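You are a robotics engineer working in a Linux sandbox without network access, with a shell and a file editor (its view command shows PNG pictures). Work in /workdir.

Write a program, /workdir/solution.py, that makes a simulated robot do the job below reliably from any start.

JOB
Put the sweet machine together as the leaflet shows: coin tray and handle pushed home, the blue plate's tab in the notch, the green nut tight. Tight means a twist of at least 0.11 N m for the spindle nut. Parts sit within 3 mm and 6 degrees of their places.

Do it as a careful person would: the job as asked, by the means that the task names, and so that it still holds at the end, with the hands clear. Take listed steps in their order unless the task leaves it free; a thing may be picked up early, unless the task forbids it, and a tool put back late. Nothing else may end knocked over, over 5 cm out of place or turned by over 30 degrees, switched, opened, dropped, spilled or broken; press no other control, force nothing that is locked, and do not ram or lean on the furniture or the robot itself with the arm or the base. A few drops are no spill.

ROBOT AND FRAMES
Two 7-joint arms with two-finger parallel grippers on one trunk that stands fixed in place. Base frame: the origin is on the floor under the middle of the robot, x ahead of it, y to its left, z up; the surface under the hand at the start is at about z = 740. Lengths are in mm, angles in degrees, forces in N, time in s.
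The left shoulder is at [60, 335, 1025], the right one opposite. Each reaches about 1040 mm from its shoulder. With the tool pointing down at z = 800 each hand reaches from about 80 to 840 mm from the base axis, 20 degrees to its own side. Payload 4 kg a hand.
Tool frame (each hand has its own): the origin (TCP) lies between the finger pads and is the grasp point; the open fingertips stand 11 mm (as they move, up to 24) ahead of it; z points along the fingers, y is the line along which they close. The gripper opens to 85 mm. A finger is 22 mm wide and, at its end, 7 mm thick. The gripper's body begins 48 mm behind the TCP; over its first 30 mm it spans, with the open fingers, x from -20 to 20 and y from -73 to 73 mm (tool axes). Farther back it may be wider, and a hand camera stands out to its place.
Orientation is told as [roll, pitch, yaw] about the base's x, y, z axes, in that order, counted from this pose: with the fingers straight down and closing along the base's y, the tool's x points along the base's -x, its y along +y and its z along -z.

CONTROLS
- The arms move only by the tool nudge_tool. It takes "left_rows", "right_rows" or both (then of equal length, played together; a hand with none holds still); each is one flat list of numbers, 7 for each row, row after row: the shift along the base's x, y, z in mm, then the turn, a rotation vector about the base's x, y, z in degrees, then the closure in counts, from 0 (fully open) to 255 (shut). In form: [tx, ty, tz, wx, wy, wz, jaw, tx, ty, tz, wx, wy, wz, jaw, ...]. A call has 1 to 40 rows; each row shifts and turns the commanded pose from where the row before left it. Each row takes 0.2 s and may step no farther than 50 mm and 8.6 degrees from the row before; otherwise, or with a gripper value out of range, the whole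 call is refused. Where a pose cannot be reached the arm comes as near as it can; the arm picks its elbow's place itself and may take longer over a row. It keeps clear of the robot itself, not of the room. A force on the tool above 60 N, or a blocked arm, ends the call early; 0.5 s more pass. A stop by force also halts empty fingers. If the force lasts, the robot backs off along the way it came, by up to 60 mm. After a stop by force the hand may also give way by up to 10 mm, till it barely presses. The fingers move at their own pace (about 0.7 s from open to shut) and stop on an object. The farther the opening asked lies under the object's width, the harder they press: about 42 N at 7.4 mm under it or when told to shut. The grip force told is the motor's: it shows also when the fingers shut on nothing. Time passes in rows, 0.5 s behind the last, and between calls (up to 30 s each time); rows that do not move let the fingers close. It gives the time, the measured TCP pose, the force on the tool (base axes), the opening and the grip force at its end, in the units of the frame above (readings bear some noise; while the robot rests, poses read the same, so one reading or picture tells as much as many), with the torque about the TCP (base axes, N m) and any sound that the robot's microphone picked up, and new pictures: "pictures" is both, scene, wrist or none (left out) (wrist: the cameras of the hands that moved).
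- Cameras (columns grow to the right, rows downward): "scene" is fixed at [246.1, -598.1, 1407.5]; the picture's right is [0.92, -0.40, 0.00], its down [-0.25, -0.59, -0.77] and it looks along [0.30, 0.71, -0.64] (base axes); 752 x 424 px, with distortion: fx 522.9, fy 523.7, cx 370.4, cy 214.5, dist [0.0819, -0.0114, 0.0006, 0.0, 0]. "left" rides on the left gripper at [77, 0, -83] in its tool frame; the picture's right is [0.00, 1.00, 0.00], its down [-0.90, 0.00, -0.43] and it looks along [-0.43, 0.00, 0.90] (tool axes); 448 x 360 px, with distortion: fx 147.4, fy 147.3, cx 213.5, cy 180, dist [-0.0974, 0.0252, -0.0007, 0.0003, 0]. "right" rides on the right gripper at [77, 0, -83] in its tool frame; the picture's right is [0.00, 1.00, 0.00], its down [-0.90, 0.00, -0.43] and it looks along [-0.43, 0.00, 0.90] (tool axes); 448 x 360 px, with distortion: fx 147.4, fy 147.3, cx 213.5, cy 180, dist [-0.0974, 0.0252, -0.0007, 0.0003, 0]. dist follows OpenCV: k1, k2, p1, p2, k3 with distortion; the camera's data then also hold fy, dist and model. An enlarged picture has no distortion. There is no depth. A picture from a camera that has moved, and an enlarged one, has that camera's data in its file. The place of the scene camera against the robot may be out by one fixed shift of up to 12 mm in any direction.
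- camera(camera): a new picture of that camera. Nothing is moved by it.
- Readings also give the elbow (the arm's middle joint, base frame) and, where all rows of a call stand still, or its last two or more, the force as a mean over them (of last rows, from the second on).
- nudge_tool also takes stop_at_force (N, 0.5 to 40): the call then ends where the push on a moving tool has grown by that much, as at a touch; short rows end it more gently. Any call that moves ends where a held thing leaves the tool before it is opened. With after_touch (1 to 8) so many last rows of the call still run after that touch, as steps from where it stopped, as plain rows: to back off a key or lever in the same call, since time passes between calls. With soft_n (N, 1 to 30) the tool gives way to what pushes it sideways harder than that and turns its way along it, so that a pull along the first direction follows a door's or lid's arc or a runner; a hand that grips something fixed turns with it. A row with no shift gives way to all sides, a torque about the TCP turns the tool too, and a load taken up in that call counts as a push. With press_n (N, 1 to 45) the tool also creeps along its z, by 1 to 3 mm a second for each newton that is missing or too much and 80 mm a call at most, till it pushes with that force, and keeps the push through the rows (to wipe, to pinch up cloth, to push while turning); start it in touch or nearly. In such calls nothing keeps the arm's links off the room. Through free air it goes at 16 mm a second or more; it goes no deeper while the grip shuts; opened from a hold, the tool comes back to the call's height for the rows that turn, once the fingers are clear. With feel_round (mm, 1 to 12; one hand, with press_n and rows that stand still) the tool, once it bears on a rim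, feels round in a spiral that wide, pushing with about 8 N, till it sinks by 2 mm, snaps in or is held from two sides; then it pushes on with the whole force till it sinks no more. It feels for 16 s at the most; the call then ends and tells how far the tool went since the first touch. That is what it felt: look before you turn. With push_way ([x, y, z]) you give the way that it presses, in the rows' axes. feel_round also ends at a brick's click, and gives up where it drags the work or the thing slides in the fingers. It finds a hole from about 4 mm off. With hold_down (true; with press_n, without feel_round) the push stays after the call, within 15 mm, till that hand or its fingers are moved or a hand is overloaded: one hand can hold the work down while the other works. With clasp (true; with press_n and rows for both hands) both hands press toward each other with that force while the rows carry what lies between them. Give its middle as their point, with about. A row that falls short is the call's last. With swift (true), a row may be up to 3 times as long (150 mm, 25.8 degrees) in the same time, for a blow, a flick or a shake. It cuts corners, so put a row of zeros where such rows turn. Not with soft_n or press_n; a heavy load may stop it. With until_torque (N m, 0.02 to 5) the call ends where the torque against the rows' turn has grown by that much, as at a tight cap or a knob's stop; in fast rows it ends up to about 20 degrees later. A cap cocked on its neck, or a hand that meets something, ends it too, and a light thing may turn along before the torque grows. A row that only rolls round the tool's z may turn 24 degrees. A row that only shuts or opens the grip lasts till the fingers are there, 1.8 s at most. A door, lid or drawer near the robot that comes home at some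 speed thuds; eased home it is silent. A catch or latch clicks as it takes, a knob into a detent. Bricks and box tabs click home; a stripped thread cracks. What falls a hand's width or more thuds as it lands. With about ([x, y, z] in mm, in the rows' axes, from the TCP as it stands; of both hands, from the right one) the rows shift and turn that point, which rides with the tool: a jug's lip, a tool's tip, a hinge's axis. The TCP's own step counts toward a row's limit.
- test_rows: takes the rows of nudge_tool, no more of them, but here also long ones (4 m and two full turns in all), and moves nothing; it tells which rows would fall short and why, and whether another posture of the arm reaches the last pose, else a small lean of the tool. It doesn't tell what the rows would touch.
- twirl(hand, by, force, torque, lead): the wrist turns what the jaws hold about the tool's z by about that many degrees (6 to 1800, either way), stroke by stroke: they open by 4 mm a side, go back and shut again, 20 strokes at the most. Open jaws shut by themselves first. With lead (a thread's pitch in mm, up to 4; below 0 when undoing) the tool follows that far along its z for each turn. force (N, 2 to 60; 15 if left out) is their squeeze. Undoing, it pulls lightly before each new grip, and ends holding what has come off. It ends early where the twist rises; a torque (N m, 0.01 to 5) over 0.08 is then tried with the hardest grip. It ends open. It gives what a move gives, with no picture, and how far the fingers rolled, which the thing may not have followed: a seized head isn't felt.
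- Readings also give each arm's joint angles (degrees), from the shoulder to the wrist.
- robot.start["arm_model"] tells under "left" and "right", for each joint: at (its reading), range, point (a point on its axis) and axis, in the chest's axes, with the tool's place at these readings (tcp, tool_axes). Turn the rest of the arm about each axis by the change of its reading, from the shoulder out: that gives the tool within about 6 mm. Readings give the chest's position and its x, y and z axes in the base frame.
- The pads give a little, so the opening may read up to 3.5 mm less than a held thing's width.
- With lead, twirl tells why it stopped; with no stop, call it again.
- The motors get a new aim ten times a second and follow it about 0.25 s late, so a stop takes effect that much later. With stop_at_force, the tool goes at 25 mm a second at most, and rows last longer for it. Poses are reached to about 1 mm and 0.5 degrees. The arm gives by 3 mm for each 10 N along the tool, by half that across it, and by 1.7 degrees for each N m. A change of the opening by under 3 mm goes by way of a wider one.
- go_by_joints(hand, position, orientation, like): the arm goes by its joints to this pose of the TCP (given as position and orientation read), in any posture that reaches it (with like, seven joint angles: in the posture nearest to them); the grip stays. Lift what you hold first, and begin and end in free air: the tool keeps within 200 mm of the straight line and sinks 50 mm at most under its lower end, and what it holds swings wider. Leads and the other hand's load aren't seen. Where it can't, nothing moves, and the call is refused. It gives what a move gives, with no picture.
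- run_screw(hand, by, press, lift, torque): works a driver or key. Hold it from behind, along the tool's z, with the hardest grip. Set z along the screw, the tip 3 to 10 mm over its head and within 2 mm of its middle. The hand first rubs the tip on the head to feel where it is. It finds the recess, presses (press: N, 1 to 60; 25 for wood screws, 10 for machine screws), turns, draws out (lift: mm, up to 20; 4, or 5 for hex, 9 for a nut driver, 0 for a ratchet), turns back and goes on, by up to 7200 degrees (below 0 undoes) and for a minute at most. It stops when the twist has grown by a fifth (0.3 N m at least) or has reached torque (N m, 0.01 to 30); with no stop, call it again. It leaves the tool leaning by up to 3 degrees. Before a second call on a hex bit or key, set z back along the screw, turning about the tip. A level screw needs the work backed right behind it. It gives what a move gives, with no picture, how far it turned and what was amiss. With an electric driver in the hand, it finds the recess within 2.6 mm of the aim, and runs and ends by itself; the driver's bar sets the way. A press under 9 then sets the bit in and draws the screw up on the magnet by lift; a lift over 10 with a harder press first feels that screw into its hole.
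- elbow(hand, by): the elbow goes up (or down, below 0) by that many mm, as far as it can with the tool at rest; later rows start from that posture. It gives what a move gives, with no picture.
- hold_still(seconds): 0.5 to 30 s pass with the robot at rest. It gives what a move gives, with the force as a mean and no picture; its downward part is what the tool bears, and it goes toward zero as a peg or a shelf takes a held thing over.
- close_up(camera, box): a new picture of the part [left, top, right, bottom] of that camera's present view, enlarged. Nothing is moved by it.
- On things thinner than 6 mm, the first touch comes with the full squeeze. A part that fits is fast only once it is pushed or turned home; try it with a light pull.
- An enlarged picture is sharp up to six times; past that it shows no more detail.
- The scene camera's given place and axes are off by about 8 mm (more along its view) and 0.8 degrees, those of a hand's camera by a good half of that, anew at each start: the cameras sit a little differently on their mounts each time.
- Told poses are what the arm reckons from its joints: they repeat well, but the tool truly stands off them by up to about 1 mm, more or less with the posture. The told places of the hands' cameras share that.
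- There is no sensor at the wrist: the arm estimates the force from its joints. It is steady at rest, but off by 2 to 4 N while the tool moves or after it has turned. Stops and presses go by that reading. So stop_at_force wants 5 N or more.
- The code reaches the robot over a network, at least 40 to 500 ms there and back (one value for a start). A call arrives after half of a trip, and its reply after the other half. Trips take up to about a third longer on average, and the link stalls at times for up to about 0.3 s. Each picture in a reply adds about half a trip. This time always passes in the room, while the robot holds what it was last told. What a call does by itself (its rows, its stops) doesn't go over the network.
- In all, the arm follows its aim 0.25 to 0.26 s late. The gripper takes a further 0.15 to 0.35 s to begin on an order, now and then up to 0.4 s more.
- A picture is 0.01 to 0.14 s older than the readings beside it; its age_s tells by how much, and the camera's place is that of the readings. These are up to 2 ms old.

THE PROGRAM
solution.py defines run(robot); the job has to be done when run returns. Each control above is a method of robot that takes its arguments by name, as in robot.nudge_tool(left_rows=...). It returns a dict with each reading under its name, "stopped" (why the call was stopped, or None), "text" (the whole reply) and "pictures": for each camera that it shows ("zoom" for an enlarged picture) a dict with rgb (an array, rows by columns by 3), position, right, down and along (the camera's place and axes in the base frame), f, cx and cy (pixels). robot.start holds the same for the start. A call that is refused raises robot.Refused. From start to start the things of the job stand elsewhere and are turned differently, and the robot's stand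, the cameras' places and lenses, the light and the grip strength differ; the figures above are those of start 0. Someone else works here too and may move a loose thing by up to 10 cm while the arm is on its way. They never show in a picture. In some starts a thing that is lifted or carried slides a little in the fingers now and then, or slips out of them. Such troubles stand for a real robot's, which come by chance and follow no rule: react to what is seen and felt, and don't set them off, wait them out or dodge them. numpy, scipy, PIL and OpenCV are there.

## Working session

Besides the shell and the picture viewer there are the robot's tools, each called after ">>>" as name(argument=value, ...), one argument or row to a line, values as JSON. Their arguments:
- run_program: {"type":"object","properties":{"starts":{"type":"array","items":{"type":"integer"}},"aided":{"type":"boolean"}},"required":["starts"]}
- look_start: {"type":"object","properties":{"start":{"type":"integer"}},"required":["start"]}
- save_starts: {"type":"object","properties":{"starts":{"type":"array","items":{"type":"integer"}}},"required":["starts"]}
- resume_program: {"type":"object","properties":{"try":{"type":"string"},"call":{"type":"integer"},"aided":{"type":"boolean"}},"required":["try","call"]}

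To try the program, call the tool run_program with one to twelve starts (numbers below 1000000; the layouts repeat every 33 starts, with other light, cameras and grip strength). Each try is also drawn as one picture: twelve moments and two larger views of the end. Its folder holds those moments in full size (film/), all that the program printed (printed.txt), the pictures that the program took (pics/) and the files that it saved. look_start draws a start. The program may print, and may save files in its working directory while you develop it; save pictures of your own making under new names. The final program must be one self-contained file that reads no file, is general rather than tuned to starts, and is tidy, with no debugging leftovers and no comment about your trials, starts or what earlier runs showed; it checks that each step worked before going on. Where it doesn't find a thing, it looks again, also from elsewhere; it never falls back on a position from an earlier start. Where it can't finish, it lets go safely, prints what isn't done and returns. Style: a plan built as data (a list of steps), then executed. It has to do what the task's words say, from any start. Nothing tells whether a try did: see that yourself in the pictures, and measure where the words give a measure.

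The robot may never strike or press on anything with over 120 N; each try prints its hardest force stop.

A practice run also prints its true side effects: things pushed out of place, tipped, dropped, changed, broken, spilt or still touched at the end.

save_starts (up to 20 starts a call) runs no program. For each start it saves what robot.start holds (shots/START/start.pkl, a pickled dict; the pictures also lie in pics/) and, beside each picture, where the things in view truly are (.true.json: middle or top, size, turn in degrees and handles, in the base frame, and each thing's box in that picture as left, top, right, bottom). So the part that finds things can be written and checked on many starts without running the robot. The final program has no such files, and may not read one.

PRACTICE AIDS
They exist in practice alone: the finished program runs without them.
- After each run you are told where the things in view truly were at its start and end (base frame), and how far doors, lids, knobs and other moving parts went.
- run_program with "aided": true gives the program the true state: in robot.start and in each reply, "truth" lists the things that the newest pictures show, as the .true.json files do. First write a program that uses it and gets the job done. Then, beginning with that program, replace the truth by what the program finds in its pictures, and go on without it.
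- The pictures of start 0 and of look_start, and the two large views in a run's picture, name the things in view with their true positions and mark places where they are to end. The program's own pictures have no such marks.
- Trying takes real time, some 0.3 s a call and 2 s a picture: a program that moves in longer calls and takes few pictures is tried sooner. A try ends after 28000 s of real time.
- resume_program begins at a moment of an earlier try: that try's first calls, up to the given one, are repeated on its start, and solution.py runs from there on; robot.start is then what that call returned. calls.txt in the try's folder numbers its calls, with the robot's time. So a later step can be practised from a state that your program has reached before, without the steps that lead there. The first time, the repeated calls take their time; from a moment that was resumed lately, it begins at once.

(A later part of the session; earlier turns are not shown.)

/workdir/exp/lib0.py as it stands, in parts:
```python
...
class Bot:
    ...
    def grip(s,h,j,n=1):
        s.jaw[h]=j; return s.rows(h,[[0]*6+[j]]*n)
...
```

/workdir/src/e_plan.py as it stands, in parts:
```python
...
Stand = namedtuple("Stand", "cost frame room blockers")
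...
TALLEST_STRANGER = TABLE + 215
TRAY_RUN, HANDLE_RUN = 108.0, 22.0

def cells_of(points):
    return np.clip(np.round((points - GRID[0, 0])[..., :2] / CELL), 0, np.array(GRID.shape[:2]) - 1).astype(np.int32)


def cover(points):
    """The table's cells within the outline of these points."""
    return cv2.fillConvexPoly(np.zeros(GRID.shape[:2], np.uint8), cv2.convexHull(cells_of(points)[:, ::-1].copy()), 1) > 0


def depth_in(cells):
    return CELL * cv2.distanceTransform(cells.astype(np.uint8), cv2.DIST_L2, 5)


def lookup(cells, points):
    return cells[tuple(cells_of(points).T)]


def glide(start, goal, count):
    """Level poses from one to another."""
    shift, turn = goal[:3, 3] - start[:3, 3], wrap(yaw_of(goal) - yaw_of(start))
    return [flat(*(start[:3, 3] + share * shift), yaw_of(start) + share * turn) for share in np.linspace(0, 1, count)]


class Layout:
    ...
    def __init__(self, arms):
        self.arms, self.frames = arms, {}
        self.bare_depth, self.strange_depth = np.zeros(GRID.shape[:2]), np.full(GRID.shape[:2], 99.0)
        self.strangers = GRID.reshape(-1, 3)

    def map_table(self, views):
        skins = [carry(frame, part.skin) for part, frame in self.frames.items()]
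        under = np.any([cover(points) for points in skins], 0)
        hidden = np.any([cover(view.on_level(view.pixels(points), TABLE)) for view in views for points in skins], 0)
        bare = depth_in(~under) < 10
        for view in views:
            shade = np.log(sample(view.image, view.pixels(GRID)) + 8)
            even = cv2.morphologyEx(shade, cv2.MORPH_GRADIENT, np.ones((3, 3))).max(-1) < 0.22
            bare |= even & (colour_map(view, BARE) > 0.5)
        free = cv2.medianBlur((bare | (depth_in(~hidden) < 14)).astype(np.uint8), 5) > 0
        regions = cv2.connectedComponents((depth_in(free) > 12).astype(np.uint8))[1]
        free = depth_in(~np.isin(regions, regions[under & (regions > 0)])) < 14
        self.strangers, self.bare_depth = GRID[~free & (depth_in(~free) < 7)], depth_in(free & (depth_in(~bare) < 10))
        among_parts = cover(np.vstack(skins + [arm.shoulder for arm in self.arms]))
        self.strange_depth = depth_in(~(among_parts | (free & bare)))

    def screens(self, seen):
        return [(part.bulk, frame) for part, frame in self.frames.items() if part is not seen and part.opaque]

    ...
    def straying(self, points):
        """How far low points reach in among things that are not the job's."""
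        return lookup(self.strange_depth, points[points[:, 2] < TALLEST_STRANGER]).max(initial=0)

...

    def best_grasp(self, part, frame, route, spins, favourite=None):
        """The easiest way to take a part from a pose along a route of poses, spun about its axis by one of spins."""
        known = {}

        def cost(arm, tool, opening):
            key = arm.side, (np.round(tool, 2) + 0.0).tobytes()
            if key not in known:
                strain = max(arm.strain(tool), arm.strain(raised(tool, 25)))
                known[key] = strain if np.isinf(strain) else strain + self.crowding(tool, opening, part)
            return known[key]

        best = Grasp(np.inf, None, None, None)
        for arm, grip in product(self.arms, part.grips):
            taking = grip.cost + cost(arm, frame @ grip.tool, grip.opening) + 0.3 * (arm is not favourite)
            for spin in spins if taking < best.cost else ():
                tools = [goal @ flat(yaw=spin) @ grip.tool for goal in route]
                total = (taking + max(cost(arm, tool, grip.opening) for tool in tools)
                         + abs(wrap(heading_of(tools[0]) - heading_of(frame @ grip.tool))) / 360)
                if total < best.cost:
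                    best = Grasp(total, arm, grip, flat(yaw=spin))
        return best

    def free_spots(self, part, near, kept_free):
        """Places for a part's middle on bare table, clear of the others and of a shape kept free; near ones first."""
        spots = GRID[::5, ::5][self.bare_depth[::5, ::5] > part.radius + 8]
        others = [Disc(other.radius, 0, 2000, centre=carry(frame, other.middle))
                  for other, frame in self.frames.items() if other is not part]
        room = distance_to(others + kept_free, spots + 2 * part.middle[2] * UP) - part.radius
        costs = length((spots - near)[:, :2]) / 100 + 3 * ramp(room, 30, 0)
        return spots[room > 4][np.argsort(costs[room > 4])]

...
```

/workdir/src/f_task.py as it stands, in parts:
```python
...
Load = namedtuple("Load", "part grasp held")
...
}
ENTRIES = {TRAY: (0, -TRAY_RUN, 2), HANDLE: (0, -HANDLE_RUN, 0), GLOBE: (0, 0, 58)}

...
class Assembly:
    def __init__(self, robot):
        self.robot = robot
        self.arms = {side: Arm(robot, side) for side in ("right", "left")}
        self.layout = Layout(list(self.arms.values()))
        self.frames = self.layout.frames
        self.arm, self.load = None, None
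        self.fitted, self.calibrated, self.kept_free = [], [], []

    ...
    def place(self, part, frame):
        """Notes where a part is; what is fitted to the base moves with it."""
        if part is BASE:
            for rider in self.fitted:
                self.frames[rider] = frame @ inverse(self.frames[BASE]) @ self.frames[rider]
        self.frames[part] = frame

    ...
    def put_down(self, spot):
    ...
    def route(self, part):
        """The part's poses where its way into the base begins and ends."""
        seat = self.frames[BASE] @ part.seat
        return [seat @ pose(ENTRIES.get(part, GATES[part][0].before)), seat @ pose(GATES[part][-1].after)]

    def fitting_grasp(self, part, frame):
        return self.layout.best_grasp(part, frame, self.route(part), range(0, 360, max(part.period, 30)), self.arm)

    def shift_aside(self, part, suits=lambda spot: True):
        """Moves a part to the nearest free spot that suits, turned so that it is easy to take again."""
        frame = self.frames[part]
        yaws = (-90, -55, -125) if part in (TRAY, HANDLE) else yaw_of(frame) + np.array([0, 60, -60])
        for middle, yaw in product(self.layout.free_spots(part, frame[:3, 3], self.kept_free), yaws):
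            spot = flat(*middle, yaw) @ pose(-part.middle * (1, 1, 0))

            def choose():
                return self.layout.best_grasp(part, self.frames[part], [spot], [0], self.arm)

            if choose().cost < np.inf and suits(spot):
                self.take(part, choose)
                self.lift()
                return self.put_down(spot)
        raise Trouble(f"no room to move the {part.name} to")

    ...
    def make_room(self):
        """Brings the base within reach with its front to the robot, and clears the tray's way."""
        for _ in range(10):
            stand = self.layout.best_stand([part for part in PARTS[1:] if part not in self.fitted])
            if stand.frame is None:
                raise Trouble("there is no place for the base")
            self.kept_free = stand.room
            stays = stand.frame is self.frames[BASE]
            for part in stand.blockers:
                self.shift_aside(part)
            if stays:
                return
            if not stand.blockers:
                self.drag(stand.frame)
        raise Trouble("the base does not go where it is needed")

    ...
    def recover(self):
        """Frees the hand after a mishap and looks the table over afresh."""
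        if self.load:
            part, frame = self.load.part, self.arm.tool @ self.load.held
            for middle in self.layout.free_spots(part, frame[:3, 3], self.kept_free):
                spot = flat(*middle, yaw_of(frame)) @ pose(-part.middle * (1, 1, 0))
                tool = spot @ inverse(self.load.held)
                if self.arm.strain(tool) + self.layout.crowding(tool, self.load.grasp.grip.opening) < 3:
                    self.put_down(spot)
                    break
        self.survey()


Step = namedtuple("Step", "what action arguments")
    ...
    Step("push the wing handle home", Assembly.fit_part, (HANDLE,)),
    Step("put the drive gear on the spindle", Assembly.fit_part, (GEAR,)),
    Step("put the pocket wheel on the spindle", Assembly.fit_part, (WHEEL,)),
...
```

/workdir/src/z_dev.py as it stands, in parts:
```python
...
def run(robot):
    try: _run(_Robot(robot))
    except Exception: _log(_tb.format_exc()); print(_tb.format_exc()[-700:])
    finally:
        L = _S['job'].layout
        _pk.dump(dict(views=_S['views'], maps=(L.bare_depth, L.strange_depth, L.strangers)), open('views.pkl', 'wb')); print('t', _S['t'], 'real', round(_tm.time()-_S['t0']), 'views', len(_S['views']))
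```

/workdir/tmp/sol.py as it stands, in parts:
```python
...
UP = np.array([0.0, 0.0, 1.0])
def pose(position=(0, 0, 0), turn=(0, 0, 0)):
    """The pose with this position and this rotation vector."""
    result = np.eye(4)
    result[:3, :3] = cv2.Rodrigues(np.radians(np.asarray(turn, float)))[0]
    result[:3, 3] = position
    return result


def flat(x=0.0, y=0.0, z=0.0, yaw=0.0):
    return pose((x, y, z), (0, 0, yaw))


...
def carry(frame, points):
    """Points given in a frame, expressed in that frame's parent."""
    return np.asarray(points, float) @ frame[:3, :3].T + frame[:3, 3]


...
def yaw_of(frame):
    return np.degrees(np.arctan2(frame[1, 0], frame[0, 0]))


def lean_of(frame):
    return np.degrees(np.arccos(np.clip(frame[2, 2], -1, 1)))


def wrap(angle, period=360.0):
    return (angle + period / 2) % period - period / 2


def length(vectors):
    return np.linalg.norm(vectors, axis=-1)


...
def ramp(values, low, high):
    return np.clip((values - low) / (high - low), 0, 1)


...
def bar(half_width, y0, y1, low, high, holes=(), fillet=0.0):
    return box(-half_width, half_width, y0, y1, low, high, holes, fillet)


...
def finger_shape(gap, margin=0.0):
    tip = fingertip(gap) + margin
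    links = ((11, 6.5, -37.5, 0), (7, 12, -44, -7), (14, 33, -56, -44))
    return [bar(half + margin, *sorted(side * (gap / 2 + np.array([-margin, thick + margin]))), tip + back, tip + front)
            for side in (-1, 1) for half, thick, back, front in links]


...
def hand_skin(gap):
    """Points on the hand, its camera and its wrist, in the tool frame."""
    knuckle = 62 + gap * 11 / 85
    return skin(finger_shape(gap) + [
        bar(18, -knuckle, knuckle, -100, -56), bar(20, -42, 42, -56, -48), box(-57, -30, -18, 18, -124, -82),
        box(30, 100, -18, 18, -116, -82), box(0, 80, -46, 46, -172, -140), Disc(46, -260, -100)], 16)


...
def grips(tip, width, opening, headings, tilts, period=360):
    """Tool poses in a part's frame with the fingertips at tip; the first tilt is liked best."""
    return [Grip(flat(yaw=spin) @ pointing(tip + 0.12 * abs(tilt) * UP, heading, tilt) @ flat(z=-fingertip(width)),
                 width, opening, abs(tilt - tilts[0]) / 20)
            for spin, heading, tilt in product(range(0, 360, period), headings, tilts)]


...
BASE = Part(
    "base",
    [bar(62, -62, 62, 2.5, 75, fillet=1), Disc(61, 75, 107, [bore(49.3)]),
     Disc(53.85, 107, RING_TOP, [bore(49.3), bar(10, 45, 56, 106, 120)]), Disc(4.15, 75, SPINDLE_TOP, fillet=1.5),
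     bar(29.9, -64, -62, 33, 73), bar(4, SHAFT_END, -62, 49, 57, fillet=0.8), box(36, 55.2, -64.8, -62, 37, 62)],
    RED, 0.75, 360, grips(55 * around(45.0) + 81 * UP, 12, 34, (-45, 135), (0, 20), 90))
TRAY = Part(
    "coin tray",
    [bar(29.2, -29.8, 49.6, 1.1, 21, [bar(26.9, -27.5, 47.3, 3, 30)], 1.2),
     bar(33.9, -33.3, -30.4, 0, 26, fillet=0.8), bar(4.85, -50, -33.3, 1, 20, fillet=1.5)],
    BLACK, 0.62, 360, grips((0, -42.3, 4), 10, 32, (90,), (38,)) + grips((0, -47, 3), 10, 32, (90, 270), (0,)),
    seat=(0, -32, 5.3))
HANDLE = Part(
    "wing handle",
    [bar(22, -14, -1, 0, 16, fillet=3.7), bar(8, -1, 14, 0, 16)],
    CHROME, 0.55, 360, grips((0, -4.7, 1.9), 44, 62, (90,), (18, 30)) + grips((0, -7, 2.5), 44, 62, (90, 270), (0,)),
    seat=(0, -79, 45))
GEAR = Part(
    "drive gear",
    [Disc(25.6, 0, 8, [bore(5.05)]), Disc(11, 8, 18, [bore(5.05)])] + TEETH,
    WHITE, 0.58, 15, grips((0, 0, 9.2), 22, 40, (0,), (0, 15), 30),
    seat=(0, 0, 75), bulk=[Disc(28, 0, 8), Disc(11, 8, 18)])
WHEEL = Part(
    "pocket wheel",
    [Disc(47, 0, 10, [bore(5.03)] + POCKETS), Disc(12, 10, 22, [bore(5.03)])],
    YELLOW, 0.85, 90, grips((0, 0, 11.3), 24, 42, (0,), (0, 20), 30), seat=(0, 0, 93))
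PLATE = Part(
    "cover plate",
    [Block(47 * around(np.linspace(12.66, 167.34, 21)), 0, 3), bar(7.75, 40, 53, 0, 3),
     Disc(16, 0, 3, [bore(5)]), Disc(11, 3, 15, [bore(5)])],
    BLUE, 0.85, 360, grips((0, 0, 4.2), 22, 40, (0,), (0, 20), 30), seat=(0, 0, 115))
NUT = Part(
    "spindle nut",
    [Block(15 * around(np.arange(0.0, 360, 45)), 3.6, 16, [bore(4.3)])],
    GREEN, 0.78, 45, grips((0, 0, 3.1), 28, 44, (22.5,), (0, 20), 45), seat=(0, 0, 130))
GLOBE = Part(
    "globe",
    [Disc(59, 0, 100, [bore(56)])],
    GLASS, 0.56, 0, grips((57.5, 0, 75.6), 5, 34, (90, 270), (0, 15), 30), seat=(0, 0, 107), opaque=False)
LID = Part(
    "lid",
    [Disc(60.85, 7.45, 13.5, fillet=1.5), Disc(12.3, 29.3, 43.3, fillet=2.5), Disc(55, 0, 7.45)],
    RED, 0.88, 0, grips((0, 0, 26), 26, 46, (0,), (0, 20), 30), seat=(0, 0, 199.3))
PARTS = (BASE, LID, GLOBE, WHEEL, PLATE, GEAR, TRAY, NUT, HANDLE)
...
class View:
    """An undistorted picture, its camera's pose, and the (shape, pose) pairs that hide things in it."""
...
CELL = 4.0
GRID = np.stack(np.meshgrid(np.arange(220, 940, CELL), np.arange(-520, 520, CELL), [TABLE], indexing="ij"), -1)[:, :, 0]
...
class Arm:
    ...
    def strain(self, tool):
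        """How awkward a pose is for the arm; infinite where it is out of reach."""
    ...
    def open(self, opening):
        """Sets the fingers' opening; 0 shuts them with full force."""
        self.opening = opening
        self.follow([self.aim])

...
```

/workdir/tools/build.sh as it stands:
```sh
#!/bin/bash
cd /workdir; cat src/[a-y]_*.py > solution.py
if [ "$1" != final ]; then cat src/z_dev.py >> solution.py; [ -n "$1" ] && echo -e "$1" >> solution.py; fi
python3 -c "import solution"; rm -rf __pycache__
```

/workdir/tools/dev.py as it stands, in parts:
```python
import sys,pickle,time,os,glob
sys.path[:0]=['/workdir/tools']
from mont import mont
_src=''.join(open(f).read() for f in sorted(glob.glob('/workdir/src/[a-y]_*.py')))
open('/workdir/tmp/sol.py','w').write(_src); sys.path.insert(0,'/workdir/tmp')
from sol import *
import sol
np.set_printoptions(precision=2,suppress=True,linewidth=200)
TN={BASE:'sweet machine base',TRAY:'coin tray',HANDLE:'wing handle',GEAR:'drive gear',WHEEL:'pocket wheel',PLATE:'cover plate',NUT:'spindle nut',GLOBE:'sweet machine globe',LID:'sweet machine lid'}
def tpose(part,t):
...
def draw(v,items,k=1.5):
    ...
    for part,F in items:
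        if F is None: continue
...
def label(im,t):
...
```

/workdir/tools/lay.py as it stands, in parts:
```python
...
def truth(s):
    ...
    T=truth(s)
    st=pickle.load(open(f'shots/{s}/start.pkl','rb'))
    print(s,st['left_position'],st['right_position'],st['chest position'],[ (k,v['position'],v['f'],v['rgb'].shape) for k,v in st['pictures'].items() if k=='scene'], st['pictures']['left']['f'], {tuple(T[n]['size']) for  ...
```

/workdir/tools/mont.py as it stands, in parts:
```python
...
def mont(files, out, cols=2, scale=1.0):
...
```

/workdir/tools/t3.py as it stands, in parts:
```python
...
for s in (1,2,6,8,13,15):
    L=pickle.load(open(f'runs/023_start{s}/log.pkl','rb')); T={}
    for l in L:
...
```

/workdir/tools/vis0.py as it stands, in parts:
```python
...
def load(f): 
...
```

View /workdir/tmp/a.png

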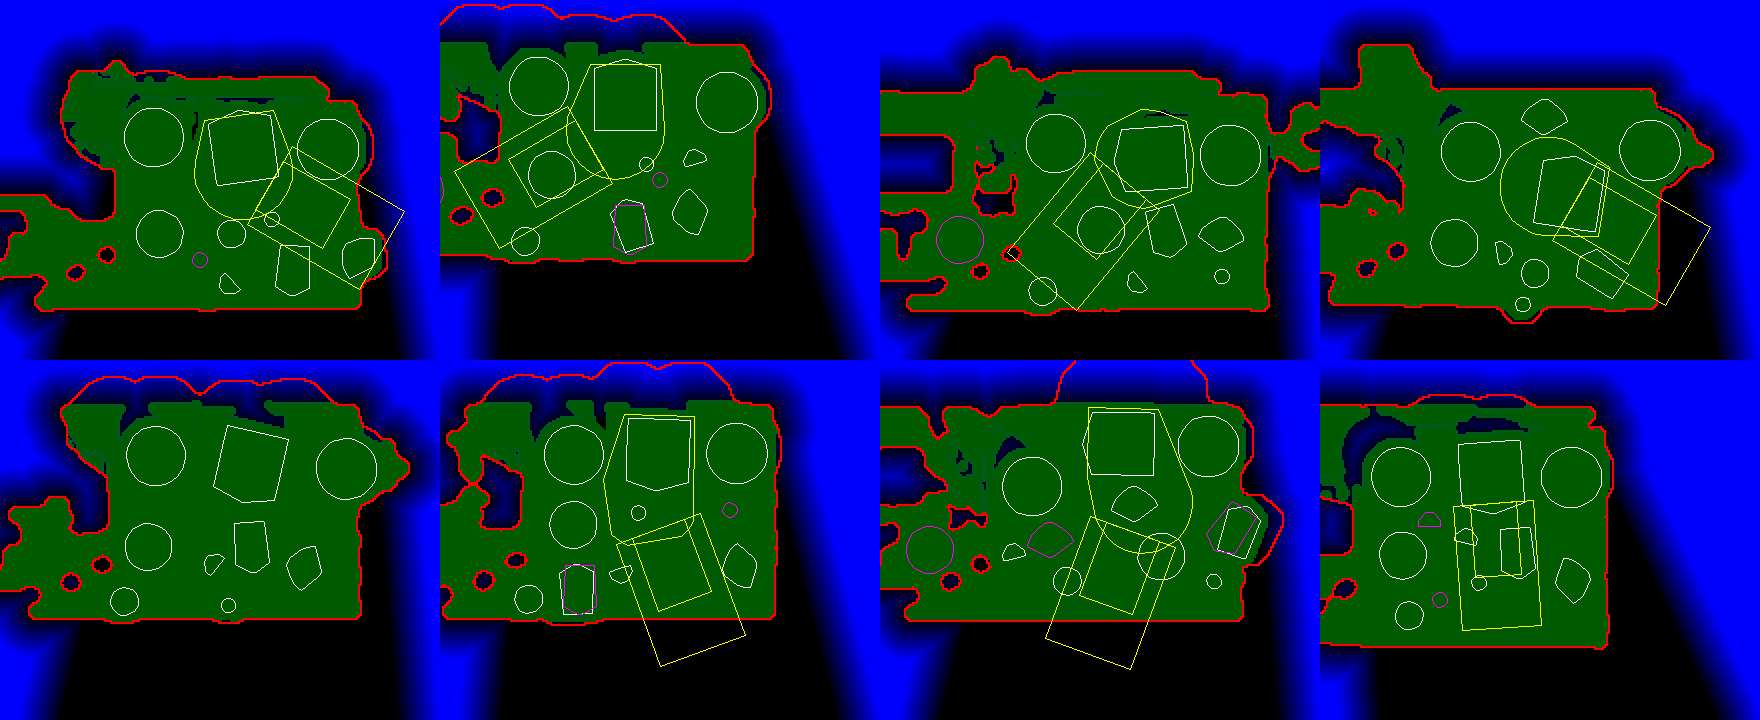

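```bash
cd /workdir && python3 - <<'E'
s=open('src/e_plan.py').read()
a=s.index('    def free_spots')
s=s[:a]+'''    def free_spots(self, part, frame, kept_free):
        """Poses for a part on bare table, clear of the others and of the cells kept free; the handiest first."""
        taken = np.any([cover(carry(place, other.skin)) for other, place in self.frames.items() if other is not part], 0)
        room = np.minimum(np.minimum(depth_in(~taken), self.bare_depth), depth_in(~kept_free) + 9)
        middles, found = GRID[::3, ::3][room[::3, ::3] > 20], []
        for turn in (0, 30, -30, 60, -60, 90, -90) if part.period == 360 else (0,):
            upright = flat(yaw=turn + (-90 if part in (TRAY, HANDLE) else yaw_of(frame))) @ pose(-part.middle * (1, 1, 0))
            least = lookup(room, middles + carry(upright, part.skin)[:, None]).min(0, initial=99)
            costs = length((middles - frame[:3, 3])[:, :2]) / 150 + 3 * ramp(least, 35, 10) + abs(turn) / 90
            found += [(cost, middle, upright) for cost, middle in zip(costs[least > 10], middles[least > 10])]
        return [pose(middle) @ upright for _, middle, upright in sorted(found, key=lambda option: option[0])[:300]]

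    def stand_strain(self, stand, part):
        """How awkward a part is to put on, in its first grip, with the base standing so."""
        frame = pose(stand[:3, 3] + 25 * UP) if part is NUT else stand
        tools = [frame @ flat(y=-run) @ part.seat @ part.grips[0].tool for run in (RUNS.get(part, 0), 0)]
        return (min(max(arm.strain(tool) for tool in tools) for arm in self.arms) / 2
                + self.straying(carry(tools[0], hand_skin(32))) / 30)

    def best_stand(self, loose):
        """Where the base should stand for the next steps, the cells which that needs, and the parts in the way.

        While the tray is loose the front has to be free; after that the nut has to be in reach from straight above.
        """
        base = self.frames[BASE]
        options = [(0.0, base)] + [
            (1.5 + np.hypot(x, y) / 80 + abs(wrap(yaw - yaw_of(base))) / 120, flat(*(base[:3, 3] + (x, y, 0)), yaw))
            for x, y, yaw in product(range(-160, 61, 20), range(-120, 121, 20), (yaw_of(base), *range(-150, -29, 15)))]
        cells = {part: cover(carry(self.frames[part], part.skin)) for part in loose}
        best = Stand(np.inf, None, None, None)
        for cost, stand in sorted(options, key=lambda option: option[0]):
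            if cost >= best.cost:
                break
            slack = 0 if stand is base else 8
            nut_cost = self.stand_strain(pose((slack, 0, 0)) @ stand, NUT)
            if TRAY in loose:
                cost += min(nut_cost, 2.5) + self.stand_strain(stand, TRAY) + self.stand_strain(stand, HANDLE)
            else:
                cost += nut_cost
            if cost >= best.cost:
                continue
            lane, elbow_room = (cover(carry(stand, bar(half + slack, -run - slack, -60, 0, 1).corners)) & (TRAY in loose)
                                for half, run in ((41, 200), (75, 300)))
            poses = [base] + glide(flat(*stand[:3, 3], yaw_of(base)), stand, 9)
            swept = cover(np.vstack([carry(frame, BASE_OUTLINE) for frame in poses])) & (stand is not base)
            blockers = [part for part in loose if np.any(
                cells[part] & (swept if part is TRAY else swept | elbow_room if part in (GLOBE, LID) else swept | lane))]
            cost += sum(0.6 + (part.size / 55) ** 3 for part in blockers) + np.sum(self.strange & (swept | lane)) / 3
            if cost < best.cost and all(self.free_spots(part, self.frames[part], swept | lane) for part in blockers):
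                best = Stand(cost, stand, swept | lane, sorted(blockers, key=lambda part: -part.size))
        return best


'''
s=s.replace('TRAY_RUN, HANDLE_RUN = 108.0, 22.0','''RUNS = {TRAY: 108.0, HANDLE: 22.0}
BASE_OUTLINE = [(-68, -68, 0), (-25, -94, 0), (25, -94, 0), (68, -68, 0), (68, 68, 0), (-68, 68, 0)]''')
s=s.replace('return cells[tuple(cells_of(points).T)]','return cells[tuple(np.moveaxis(cells_of(points), -1, 0))]')
s=s.replace('        self.strangers = GRID.reshape(-1, 3)\n','        self.strange, self.work_area = self.strange_depth > 0, None\n')
a=s.index('        self.strangers, self.bare_depth'); b=s.index('    def screens')
s=s[:a]+'''        if self.work_area is None:
            self.work_area = cover(np.vstack(skins + [arm.shoulder for arm in self.arms]))
        outside = depth_in(~self.work_area)
        self.strange = depth_in(~free) > CELL
        self.bare_depth = depth_in(free & (depth_in(~bare) < 10) & (outside < 45))
        self.strange_depth = depth_in(~(self.work_area | (free & bare))) + 0.3 * outside

'''+s[b:]
open('src/e_plan.py','w').write(s)
s=open('src/f_task.py').read()
s=s.replace('(0, -TRAY_RUN, 2)','(0, -RUNS[TRAY], 2)').replace('-HANDLE_RUN','-RUNS[HANDLE]').replace('self.kept_free = [], [], []','self.kept_free = [], [], ~self.layout.strange')
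s=s.replace('''        frame = self.frames[part]
        yaws = (-90, -55, -125) if part in (TRAY, HANDLE) else yaw_of(frame) + np.array([0, 60, -60])
        for middle, yaw in product(self.layout.free_spots(part, frame[:3, 3], self.kept_free), yaws):
            spot = flat(*middle, yaw) @ pose(-part.middle * (1, 1, 0))

            def choose():
                return self.layout.best_grasp(part, self.frames[part], [spot], [0], self.arm)
''','''        for spot in self.layout.free_spots(part, self.frames[part], self.kept_free):
            def choose():
                return self.layout.best_grasp(part, self.frames[part], [spot], self.arm)
''').replace('return self.put_down(spot)','return self.put_down(spot @ self.load.grasp.spin)').replace("self.route(part), range(0, 360, max(part.period, 30)), self.arm","self.route(part), self.arm")
s=s.replace('''            for middle in self.layout.free_spots(part, frame[:3, 3], self.kept_free):
                spot = flat(*middle, yaw_of(frame)) @ pose(-part.middle * (1, 1, 0))
''','''            for spot in self.layout.free_spots(part, frame, self.kept_free):
''')
s=s.replace('''            if stays:
                return
''','''            self.kept_free = np.zeros_like(stand.room)
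            if stays:
                return
''')
s=s.replace('''    Step("put the drive gear''','''    Step("bring the spindle within reach", Assembly.make_room, ()),
    Step("put the drive gear''')
open('src/f_task.py','w').write(s)
s=open('src/e_plan.py').read()
s=s.replace('route, spins, favourite=None):','route, favourite):').replace(''', spun about its axis by one of spins."""
        known = {}''',''', spun as its symmetry allows."""
        known, spins = {}, range(0, 360, max(part.period, 30))''')
open('src/e_plan.py','w').write(s)
s=open('src/z_dev.py').read(); s=s.replace('L.strangers','L.strange'); open('src/z_dev.py','w').write(s)
E
cat > tools/t4.py <<'E'
from dev import *
import types,lay
ims=[]
def views(s):
    L=pickle.load(open(f'runs/023_start{s}/log.pkl','rb')); return [View(l['pic'],np.eye(4)) for l in L if l['tag']=='wide']
def off(s):
    T=lay.truth(s); return np.array([t for n,t in T.items() if 'brass' in n][0]['centre'][:2]+[0])
for s in range(20):
    job=Assembly(types.SimpleNamespace(start=pickle.load(open(f'shots/{s}/start.pkl','rb')))); Y=job.layout; t0=time.time()
    T=lay.truth(s); Y.work_area=cover(np.vstack([carry(tpose(p,T[TN[p]]),p.skin) for p in PARTS]+[a.shoulder for a in Y.arms]))
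    d=pose(np.round((off(s)-off(13))/50)*50); V=views(13)
    for v in V: v.camera=d@v.camera
    for p in PARTS: job.frames[p]=d@tpose(p,lay.truth(13)[TN[p]])
    Y.map_table(V)
    for p in PARTS: job.frames[p]=tpose(p,T[TN[p]])
    im=np.dstack([np.clip(Y.strange_depth*3,0,255),(Y.bare_depth>0)*90,Y.strange*90]).astype(np.uint8)
    im=cv2.resize(im,None,fx=2,fy=2,interpolation=0)
    def poly(p,F,c): cv2.polylines(im,[cv2.convexHull(((carry(F,p.skin)-GRID[0,0])[:,1::-1]/2).astype(np.int32).copy())],True,c)
    for p in PARTS: poly(p,job.frames[p],(255,255,255))
    out=[]
    def take(p,ch): job._p=p; job.load=Load(p,ch(),None)
    def put(spot): job.frames[job._p]=spot; out.append('MOVE '+job._p.name.split()[-1]); poly(job._p,spot,(255,0,255)); job.load=None
    def drag(F): out.append('DRAG %d,%d %d'%(*(F-job.frames[BASE])[:2,3],wrap(yaw_of(F)-yaw_of(job.frames[BASE])))); job.place(BASE,F); poly(BASE,F,(0,255,255))
    job.take=take; job.lift=lambda:0; job.put_down=put; job.drag=drag
    try:
        for p in (TRAY,HANDLE,GEAR,WHEEL,PLATE,NUT,GLOBE,LID):
            if p in(TRAY,GEAR): job.make_room()
            if p is TRAY: poly(p,job.route(p)[0],(255,255,0))
            if np.isinf(job.fitting_grasp(p,job.frames[p]).cost): job.shift_aside(p,lambda spot: job.fitting_grasp(p,spot).cost<np.inf)
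            g=job.fitting_grasp(p,job.frames[p]); out.append('%s %s%.1f/%d'%(p.name.split()[-1][:2],g.arm.side[0],g.cost,180.1-lean_of(g.grip.tool))); job.frames[p]=job.frames[BASE]@p.seat; job.fitted.append(p); job.arm=g.arm
    except Trouble as e: out.append('TROUBLE %s'%e)
    print(s,'|'.join(out),'%.0fs'%(time.time()-t0))
    ims.append(label(im[::-1,::-1][10:-20,50:-70].copy(),str(s)))
mont(ims,'tmp/a.png',5,.95)
E
python3 tools/t4.py
```

```text
0 MOVE handle|tr l2.0/38|ha l0.5/18|ge r0.5/0|wh r0.3/0|pl r0.6/0|nu r0.2/0|gl l0.6/0|li r1.4/20 1s
1 MOVE nut|DRAG 0,0 -158|MOVE tray|tr l2.2/38|ha l1.0/0|ge r0.8/0|wh r0.5/0|pl r2.9/0|nu r0.5/0|gl l1.1/15|li l1.2/20 2s
2 MOVE nut|DRAG -40,20 -165|MOVE tray|tr r2.4/38|ha r0.4/18|ge l1.7/0|wh l1.0/0|pl l1.4/0|nu l1.1/20|gl l0.7/0|li l1.7/20 2s
3 MOVE handle|MOVE tray|tr r2.0/38|ha l0.7/18|ge r1.3/0|wh r1.0/0|pl r1.3/0|nu r2.4/0|gl r1.1/15|li r1.1/20 1s
4 MOVE gear|tr r5.9/38|ha l2.4/18|DRAG -80,20 0|ge l1.0/0|wh l1.0/0|pl l2.6/20|nu l1.1/20|gl l0.8/15|li r1.6/20 1s
5 DRAG 0,20 101|tr l2.1/38|ha l1.2/0|ge r0.5/0|wh r0.1/0|pl r0.6/0|nu r0.1/0|gl r0.7/0|li r0.9/0 1s
6 DRAG 0,0 -141|MOVE tray|tr l2.3/38|ha l0.8/18|ge l0.2/0|wh l0.1/0|pl l2.5/0|nu l0.1/0|gl l0.0/0|li r0.7/0 1s
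7 tr l2.2/38|ha l0.5/18|ge r1.2/0|wh r0.9/0|pl r3.2/0|nu r0.9/0|gl r1.2/15|li r1.1/20 1s
8 MOVE handle|tr r2.1/38|ha r0.4/18|DRAG -60,-20 0|ge r1.2/0|wh r1.1/20|pl r1.3/0|nu r0.8/0|gl l1.6/15|li r1.4/20 1s
9 MOVE handle|tr r2.2/38|ha r0.4/18|ge l2.2/0|wh l0.2/0|pl l1.1/0|nu l0.1/0|gl l0.0/0|li l1.1/20 1s
10 MOVE gear|MOVE handle|tr l2.0/38|ha l0.4/18|ge l1.0/0|wh l1.0/0|pl l1.9/20|nu l1.0/0|gl l0.7/0|li r1.5/20 1s
11 MOVE wheel|tr l4.1/38|ha l0.6/18|ge l1.7/15|wh l1.2/20|pl l2.1/20|nu l1.1/20|gl l0.8/15|li l1.0/20 1s
12 MOVE tray|tr r2.1/38|ha r0.5/18|ge r0.8/0|wh r0.8/0|pl r1.1/0|nu r0.9/0|gl r0.9/15|li r1.0/20 1s
13 MOVE nut|MOVE tray|tr r2.0/38|ha l2.1/18|DRAG -80,19 0|ge l2.5/15|wh l1.1/20|pl l1.9/20|nu r1.4/20|gl l1.1/0|li r1.6/20 1s
14 tr l2.1/38|ha l0.6/18|ge l1.9/15|wh l1.3/20|pl l1.6/20|nu l1.1/20|gl l0.8/15|li l1.0/20 1s
15 MOVE plate|DRAG 0,0 76|MOVE tray|tr r2.0/38|ha r0.7/18|DRAG -120,20 0|ge r0.9/0|wh r0.9/0|pl r1.3/0|nu r0.9/0|gl l1.0/0|li r1.3/20 4s
16 MOVE handle|tr r3.9/38|ha r0.4/18|DRAG -60,20 0|ge l1.0/0|wh l0.8/0|pl l1.9/20|nu l0.7/0|gl l0.4/0|li r1.3/20 1s
17 MOVE handle|tr r2.0/38|ha r0.8/30|ge l2.2/15|wh l1.2/20|pl l1.7/20|nu l1.2/20|gl l0.8/15|li l1.0/20 1s
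18 MOVE handle|tr l2.4/38|ha r0.8/18|ge r0.6/0|wh r0.8/0|pl r1.8/0|nu r0.6/0|gl r0.8/15|li r1.0/20 1s
19 DRAG 0,19 -144|tr l2.2/38|ha l1.8/30|ge l0.3/0|wh l0.5/0|pl l1.0/0|nu l0.1/0|gl l0.0/0|li l1.0/20 1s/workdir/tmp/sol.py:752: RuntimeWarning: overflow encountered in multiply
  return CELL * cv2.distanceTransform(cells.astype(np.uint8), cv2.DIST_L2, 5)
```

```bash
cd /workdir && sed -i 's/return CELL \* cv2.distanceTransform(cells.astype(np.uint8), cv2.DIST_L2, 5)/return CELL * np.minimum(cv2.distanceTransform(cells.astype(np.uint8), cv2.DIST_L2, 5), 250)/' src/e_plan.py && tools/build.sh && wc solution.py
```

```text
 1413  8299 70635 solution.py
```

>>> run_program(
  starts=[0,9],
  aided=true,
)

```text
start 0: the program ran to its end; ended at 286 s after 213 calls; force stops 0; side effects: none; picture: runs/024_start0/film.png
truly, at the start (base frame, mm): sweet machine base middle [608.0, -18.0, 813.0], turned -98.0 degrees; coin tray middle [410.0, -74.0, 753.0], turned -112.0 degrees; wing handle middle [452.0, 34.0, 748.0], turned -26.0 degrees; drive gear middle [385.0, 124.0, 749.0], turned -126.0 degrees; pocket wheel middle [512.0, 133.0, 751.0], turned -75.0 degrees; cover plate middle [510.0, -204.0, 747.0], turned -109.0 degrees; sweet machine globe middle [656.0, 162.0, 790.0], turned -91.0 degrees; sweet machine lid middle [636.0, -172.0, 761.0], turned -178.0 degrees; spindle nut middle [427.0, -208.0, 748.0], turned -76.0 degrees; square post middle [540.0, 280.0, 841.0], turned -90.0 degrees; square post middle [620.0, 280.0, 841.0], turned -90.0 degrees; brass thumb nut middle [435.0, 250.0, 748.0], turned 90.0 degrees; brass thumb nut middle [400.0, 310.0, 748.0], turned 90.0 degrees; post block middle [580.0, 280.0, 754.0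], turned -90.0 degrees; small soy sauce bottle middle [585.0, -360.0, 801.0], turned 3.0 degrees; peg hook middle [467.0, 451.0, 769.0], turned -90.0 degrees
truly, at the end (base frame, mm): sweet machine base middle [623.0, -22.0, 813.0], turned -98.0 degrees; coin tray middle [598.0, -17.0, 758.0], turned -98.0 degrees; wing handle middle [379.0, 34.0, 748.0], turned -91.0 degrees; drive gear middle [385.0, 124.0, 749.0], turned -126.0 degrees; pocket wheel middle [512.0, 133.0, 751.0], turned -75.0 degrees; cover plate middle [510.0, -204.0, 747.0], turned -109.0 degrees; sweet machine globe middle [656.0, 162.0, 790.0], turned -91.0 degrees; sweet machine lid middle [636.0, -172.0, 761.0], turned -178.0 degrees; spindle nut middle [427.0, -208.0, 748.0], turned -76.0 degrees; square post middle [540.0, 280.0, 841.0], turned -90.0 degrees; square post middle [620.0, 280.0, 841.0], turned -90.0 degrees; brass thumb nut middle [435.0, 250.0, 748.0], turned 90.0 degrees; post block middle [580.0, 280.0, 754.0], turned -90.0 degrees; brass thumb nut middle [400.0, 310.0, 748.0], turned 90.0 degrees; bottle cap middle [482.0, -380.0, 749.0], turned 90.0 degrees; bottle cap middle [494.0, -440.0, 749.0], turned 90.0 degrees
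push the coin tray home: the coin tray is not where it was
push the coin tray home: no room to move the coin tray to
push the coin tray home: no room to move the coin tray to
push the coin tray home: no room to move the coin tray to
Not done: push the coin tray home; push the wing handle home; bring the spindle within reach; put the drive gear on the spindle; put the pocket wheel on the spindle; put the cover plate on, its tab in the notch; put the nut on the spindle; tighten the nut; put the globe on; put the lid on; take the hands away
t 283.7 real 271 views 90

start 9: the program ran to its end; ended at 619 s after 423 calls; force stops 0; side effects: none; picture: runs/024_start9/film.png
truly, at the start (base frame, mm): sweet machine base middle [621.0, 95.0, 813.0], turned -94.0 degrees; coin tray middle [478.0, 26.0, 753.0], turned -23.0 degrees; wing handle middle [468.0, 127.0, 748.0], turned 56.0 degrees; drive gear middle [344.0, 298.0, 749.0], turned 46.0 degrees; pocket wheel middle [493.0, 251.0, 751.0], turned -55.0 degrees; cover plate middle [496.0, -97.0, 747.0], turned 92.0 degrees; sweet machine globe middle [665.0, 243.0, 790.0], turned 88.0 degrees; sweet machine lid middle [648.0, -80.0, 761.0], turned -139.0 degrees; spindle nut middle [377.0, 51.0, 748.0], turned 79.0 degrees; square post middle [540.0, 380.0, 841.0], turned -90.0 degrees; square post middle [620.0, 380.0, 841.0], turned -90.0 degrees; brass thumb nut middle [435.0, 350.0, 748.0], turned 90.0 degrees; brass thumb nut middle [400.0, 410.0, 748.0], turned 90.0 degrees; post block middle [580.0, 380.0, 754.0], turned -90.0 degrees; peg hook middle [467.0, 551.0, 769.0], turned -90.0 degrees; small soy sauce bottle middle [585.0, -260.0, 801.0], turned 3.0 degrees
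truly, at the end (base frame, mm): sweet machine base middle [621.0, 95.0, 813.0], turned -94.0 degrees; coin tray middle [478.0, 26.0, 753.0], turned -23.0 degrees; wing handle middle [468.0, 127.0, 748.0], turned 56.0 degrees; drive gear middle [344.0, 298.0, 749.0], turned 46.0 degrees; pocket wheel middle [493.0, 251.0, 751.0], turned -55.0 degrees; cover plate middle [496.0, -97.0, 747.0], turned 92.0 degrees; sweet machine globe middle [665.0, 243.0, 790.0], turned 88.0 degrees; sweet machine lid middle [648.0, -80.0, 761.0], turned -139.0 degrees; spindle nut middle [377.0, 51.0, 748.0], turned 79.0 degrees; square post middle [540.0, 380.0, 841.0], turned -90.0 degrees; brass thumb nut middle [400.0, 410.0, 748.0], turned 90.0 degrees; brass thumb nut middle [435.0, 350.0, 748.0], turned 90.0 degrees; peg hook middle [467.0, 551.0, 769.0], turned -90.0 degrees; square post middle [620.0, 380.0, 841.0], turned -90.0 degrees; peg hook middle [467.0, 617.0, 769.0], turned -90.0 degrees; hook bar middle [372.0, 650.0, 753.0], turned -90.0 degrees
find the parts: found no drive gear
find the parts: found no drive gear
find the parts: found no drive gear
measure where the parts lie: found no drive gear
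measure where the parts lie: found no drive gear
measure where the parts lie: found no drive gear
measure where the parts lie: found no drive gear
Not done: measure where the parts lie; make room in front of the base; push the coin tray home; push the wing handle home; bring the spindle within reach; put the drive gear on the spindle; put the pocket wheel on the spindle; put the cover plate on, its tab in the notch; put the nut on the spindle; tighten the nut; put the globe on; put the lid on; take the hands away
t 615.7 real 677 views 247
```

```bash
cd /workdir && cat > tools/sv.py <<'E'
# sv.py run views... : overlays of logged fits
from dev import *
PN={p.name:p for p in PARTS}
def load(run):
    D=pickle.load(open(glob.glob(f'/workdir/runs/{run}/views.pkl')[0],'rb')); return D['views']
def view(d,skip=None):
    pic={**d['pic'],'rgb':cv2.imdecode(d['pic']['rgb'],1)}
    sc=[(finger_shape(d['gap'],1.5),d['tool'])]
    seen=skip or (d['fits'][0][0] if d['fits'] else None)
    if seen:
        sc+=[(PN[n].bulk,F) for n,F in d['frames'].items() if n!=seen and n!='globe']
        if d['load'] and d['load'][0] not in(seen,'globe'): sc.append((PN[d['load'][0]].bulk,d['tool']@d['load'][1]))
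    return View(pic,d['mount'],sc)
if __name__=='__main__':
    ims=[];raw=False
    for a in sys.argv[1:]:
        if a=='raw': raw=not raw
        elif 'start' in a: V=load(a)
        else:
            for i in range(int(a.split('-')[0]),int(a.split('-')[-1])+1):
                d=V[i]; v=view(d); f=d['fits'][-1:] 
                ims.append(label(draw(v,[] if raw else [(PN[x[0]],x[2]) for x in f],1),'v%d %s'%(i,' '.join('%s %.2f'%x[:2] for x in f))))
    mont(ims,'/workdir/tmp/a.png',min(len(ims),4 if len(ims)!=6 else 3),1 if len(ims)<=6 else .8)
E
grep -v "  \. n\|travel" runs/024_start0/trace.txt | cut -c1-150 | head -75; grep "gear\|MOUNT\|TEST" runs/024_start9/trace.txt | cut -c1-150 | head -12
```

```text
   0.0    0    0 > survey
  12.4   10    6    FIT v1 base 1.14 [615.9 -17.0 731.0] y82.4 l0.0 n3 TRUE d[16.9 -0.2] y-98 l0 z740
  12.4   10    6    FIT v1 base 1.15 [615.9 -17.0 731.0] y-97.6 l0.0 n1 TRUE d[-1.0 2.2] y-98 l0 z740
  12.4   10    7    FIT v2 lid 1.04 [634.3 -170.3 731.1] y0.1 l0.0 n1 TRUE d[-1.7 1.7] y-178 l0 z740
  12.4   12    8    FIT v3 cover plate 1.12 [490.6 -196.4 730.2] y-109.0 l0.0 n3 TRUE d[-1.7 1.5] y-109 l0 z740
  12.4   14    9    FIT v4 drive gear 0.00 None n0 
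  12.4   15   10    FIT v5 coin tray 0.95 [411.2 -74.5 732.2] y-112.3 l0.0 n3 TRUE d[1.0 -0.5] y-112 l0 z740
  12.4   16   11    FIT v6 spindle nut 1.03 [425.7 -205.2 733.0] y14.2 l0.0 n3 TRUE d[-1.3 2.8] y-76 l0 z740
  12.4   17   12    FIT v7 wing handle 1.01 [451.2 34.0 735.7] y-28.0 l0.0 n3 TRUE d[-0.8 -0.0] y-26 l0 z740
  23.8   24   18    FIT v9 globe 0.39 [287.3 -18.8 731.9] y0.0 l0.0 n1 TRUE d[-368.6 -180.8] y-91 l0 z740
  23.8   25   19    FIT v10 pocket wheel 1.12 [510.9 127.8 735.9] y15.0 l0.0 n3 TRUE d[-1.0 -5.2] y-75 l0 z740
  23.8   27   20    FIT v11 drive gear 1.18 [383.5 119.0 735.4] y-1.4 l0.0 n3 TRUE d[-1.4 -5.0] y-126 l0 z740
  30.0   34   24    FIT v13 base 1.16 [616.5 -23.7 736.1] y-97.6 l0.0 n3 TRUE d[-0.4 -4.5] y-98 l0 z740
  30.0   34   24    FIT v13 base 1.16 [616.5 -23.8 736.1] y-97.6 l0.1 n1 TRUE d[-0.4 -4.6] y-98 l0 z740
  30.0   35   25    FIT v14 globe 1.18 [656.1 156.6 729.3] y0.2 l0.0 n1 TRUE d[0.2 -5.4] y-91 l0 z740
  30.0   38   26    FIT v15 drive gear 0.21 [531.4 308.9 741.9] y8.8 l0.0 n3 TRUE d[146.6 184.9] y-126 l0 z740
  30.0   40   27    FIT v16 coin tray 0.23 [464.1 -28.4 740.1] y-149.1 l0.0 n2 TRUE d[54.0 45.8] y-112 l0 z740
  30.0   40   27 > calibrate left
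  53.4   52   45    MOUNT [1.02 4.18 0.24 -0.00 -0.00 0.10 -2.02 2.86 -4.61 0.33 -0.24 -0.19]
  53.4   52   45 > calibrate right
  75.3   67   65    MOUNT [1.51 -1.30 -0.41 0.00 0.00 0.19 0.79 1.35 -8.37 0.13 0.14 -0.17]
  75.3   67   65 > survey
  79.9   73   69    FIT v30 base 1.13 [616.8 -18.0 739.7] y172.6 l0.0 n3 TRUE d[9.9 9.0] y-98 l0 z740
  79.9   73   69    FIT v30 base 1.15 [616.8 -18.0 739.7] y-97.4 l0.0 n1 TRUE d[-0.1 1.2] y-98 l0 z740
  79.9   74   70    FIT v31 lid 1.05 [636.0 -171.3 739.9] y0.2 l0.0 n1 TRUE d[0.0 0.7] y-178 l0 z740
  79.9   76   71    FIT v32 cover plate 1.12 [492.3 -197.6 739.9] y-108.8 l0.0 n3 TRUE d[-0.0 0.4] y-109 l0 z740
  79.9   77   72    FIT v33 drive gear 0.00 None n0 
  79.9   78   73    FIT v34 coin tray 0.98 [410.4 -75.1 739.9] y-112.4 l0.0 n3 TRUE d[0.2 -1.0] y-112 l0 z740
  79.9   79   74    FIT v35 spindle nut 1.02 [426.9 -207.2 740.0] y14.2 l0.0 n3 TRUE d[-0.1 0.8] y-76 l0 z740
  79.9   80   75    FIT v36 wing handle 1.03 [451.3 33.9 740.0] y-27.2 l0.0 n3 TRUE d[-0.7 -0.1] y-26 l0 z740
  92.0   85   81    FIT v38 globe 0.34 [317.2 -0.6 740.0] y0.1 l0.0 n1 TRUE d[-338.7 -162.6] y-91 l0 z740
  92.0   86   82    FIT v39 globe 0.17 [367.0 278.0 740.0] y0.0 l0.0 n1 TRUE d[-289.0 116.0] y-91 l0 z740
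  92.0   87   83    FIT v40 pocket wheel 1.13 [512.1 132.2 739.9] y15.1 l0.0 n3 TRUE d[0.2 -0.8] y-75 l0 z740
  92.0   89   84    FIT v41 drive gear 1.09 [384.9 123.3 740.0] y-1.3 l0.0 n3 TRUE d[0.0 -0.7] y-126 l0 z740
  98.5   95   88    FIT v43 base 1.19 [616.5 -20.1 739.8] y-97.6 l0.0 n3 TRUE d[-0.4 -0.9] y-98 l0 z740
  98.5   95   88    FIT v43 base 1.19 [616.5 -20.1 739.7] y-97.6 l0.0 n1 TRUE d[-0.4 -0.9] y-98 l0 z740
  98.5   96   89    FIT v44 globe 0.71 [656.6 160.6 739.9] y0.3 l0.0 n1 TRUE d[0.7 -1.4] y-91 l0 z740
  98.5   99   90    FIT v45 drive gear 0.00 None n0 
 106.1  103   94    FIT v47 globe 0.86 [657.3 160.2 739.9] y0.5 l0.0 n1 TRUE d[1.4 -1.8] y-91 l0 z740
 106.1  106   94 > make_room
 106.1  106   94  > best_stand list8
 106.1  106   94  < best_stand Stand(0.7 [616.5 -20.1 740.0] y-97.6 l0.0 (wing handle))
 106.1  106   94  > shift_aside wing handle
 106.1  106   94   > take wing handle .
 113.5  108   96    > measure wing handle
 113.5  109   97       FIT v48 wing handle 1.33 [451.1 33.2 740.0] y-26.8 l0.0 n3 TRUE d[-0.9 -0.8] y-26 l0 z740
 113.5  109   97    < measure 0.93
 122.9  114  103   > lift
 124.4  115  104   > put_down [376.0 32.0 740.0] y-90.0 l0.0
 127.4  117  106    > measure_load
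 127.4  118  107       FIT v49 wing handle 1.37 [373.4 32.2 766.4] y-89.5 l2.3 n1 TRUE d[-3.6 -0.8] y-90 l0 z770
 127.4  118  107    < measure_load 4.84
 127.4  118  107      HELD wing handle [-2.25 0.30 3.72] [-0.1 -2.1 -0.3]
 129.7  120  108    > let_go
 133.9  122  111    > measure wing handle
 133.9  123  112       FIT v50 wing handle 1.31 [378.1 32.6 740.0] y-88.8 l0.0 n3 TRUE d[-0.9 -1.4] y-91 l0 z740
 133.9  123  112    < measure 2.66
 133.9  123  112 > fit_part coin tray
 133.9  123  112  > take coin tray .
 137.9  125  114   > measure coin tray
 137.9  126  115      FIT v51 coin tray 1.25 [409.5 -75.5 740.0] y-111.7 l0.0 n3 TRUE d[-0.7 -1.4] y-112 l0 z740
 137.9  126  115   < measure 1.48
 146.5  130  121  > lift
 150.3  132  124  > measure base
 150.3  134  125     FIT v52 base 1.18 [616.5 -19.8 740.0] y-97.6 l0.0 n3 TRUE d[-0.4 -0.6] y-98 l0 z740
 150.3  134  125  < measure 0.33
 150.3  134  125  > measure_load
 150.3  135  126     FIT v53 coin tray 1.30 [462.3 -0.1 815.3] y-97.6 l2.4 n1 TRUE d[-0.9 -1.1] y-98 l2 z814
 150.3  135  126  < measure_load 4.77
 150.3  135  126    HELD coin tray [-1.56 0.34 1.71] [-0.1 -2.6 -0.2]
 155.6  137  129  > pass_gate ((0,-84,2),(0,-68,2)) .
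 155.6  137  129   > measure_load
 155.6  138  130      FIT v54 coin tray 1.13 [501.9 -4.4 747.2] y-97.9 l1.3 n1 TRUE d[-0.2 -0.3] y-98 l1 z747
 155.6  138  130   < measure_load 1.30
 155.6  138  130     HELD coin tray [-1.64 0.23 1.67] [-1.3 -2.3 -0.9]
  12.8   13    9    FIT v4 drive gear 0.44 [585.4 -282.1 750.0] y-5.3 l0.0 n3 TRUE d[241.6 -580.1] y46 l0 z740
  12.8   14   10    FIT v5 drive gear 0.41 [692.4 -308.1 743.5] y-9.5 l0.0 n3 TRUE d[348.5 -606.1] y46 l0 z740
  40.9   43   30    FIT v17 drive gear 0.22 [607.0 432.9 743.3] y-2.1 l0.0 n3 TRUE d[263.1 134.8] y46 l0 z740
  50.8   52   36    FIT v19 drive gear 0.34 [570.2 -284.9 738.1] y5.5 l0.0 n3 TRUE d[226.3 -582.9] y46 l0 z740
  50.8   53   37    FIT v20 drive gear 0.51 [662.6 -302.4 723.4] y-2.9 l0.0 n3 TRUE d[318.7 -600.4] y46 l0 z740
  59.5   60   41    FIT v22 drive gear 0.36 [624.0 -354.4 747.3] y7.6 l0.0 n3 TRUE d[280.2 -652.4] y46 l0 z740
  59.5   61   42    FIT v23 drive gear 0.40 [817.8 -147.3 737.4] y6.8 l0.0 n3 TRUE d[474.0 -445.3] y46 l0 z740
  67.1   69   46    FIT v25 drive gear 0.27 [462.4 127.6 738.7] y6.6 l0.0 n3 TRUE d[118.6 -170.4] y46 l0 z740
  67.1   70   47  TROUBLE found no drive gear
  73.7   78   53     FIT v30 drive gear 0.41 [587.5 -283.7 732.7] y0.9 l0.0 n3 TRUE d[243.7 -581.7] y46 l0 z740
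  94.1  100   70     FIT v41 drive gear 0.29 [950.6 341.2 733.3] y-0.5 l0.0 n3 TRUE d[606.7 43.2] y46 l0 z740
 102.5  108   74     FIT v43 drive gear 0.36 [628.4 398.7 743.3] y1.3 l0.0 n3 TRUE d[284.6 100.7] y46 l0 z740
```

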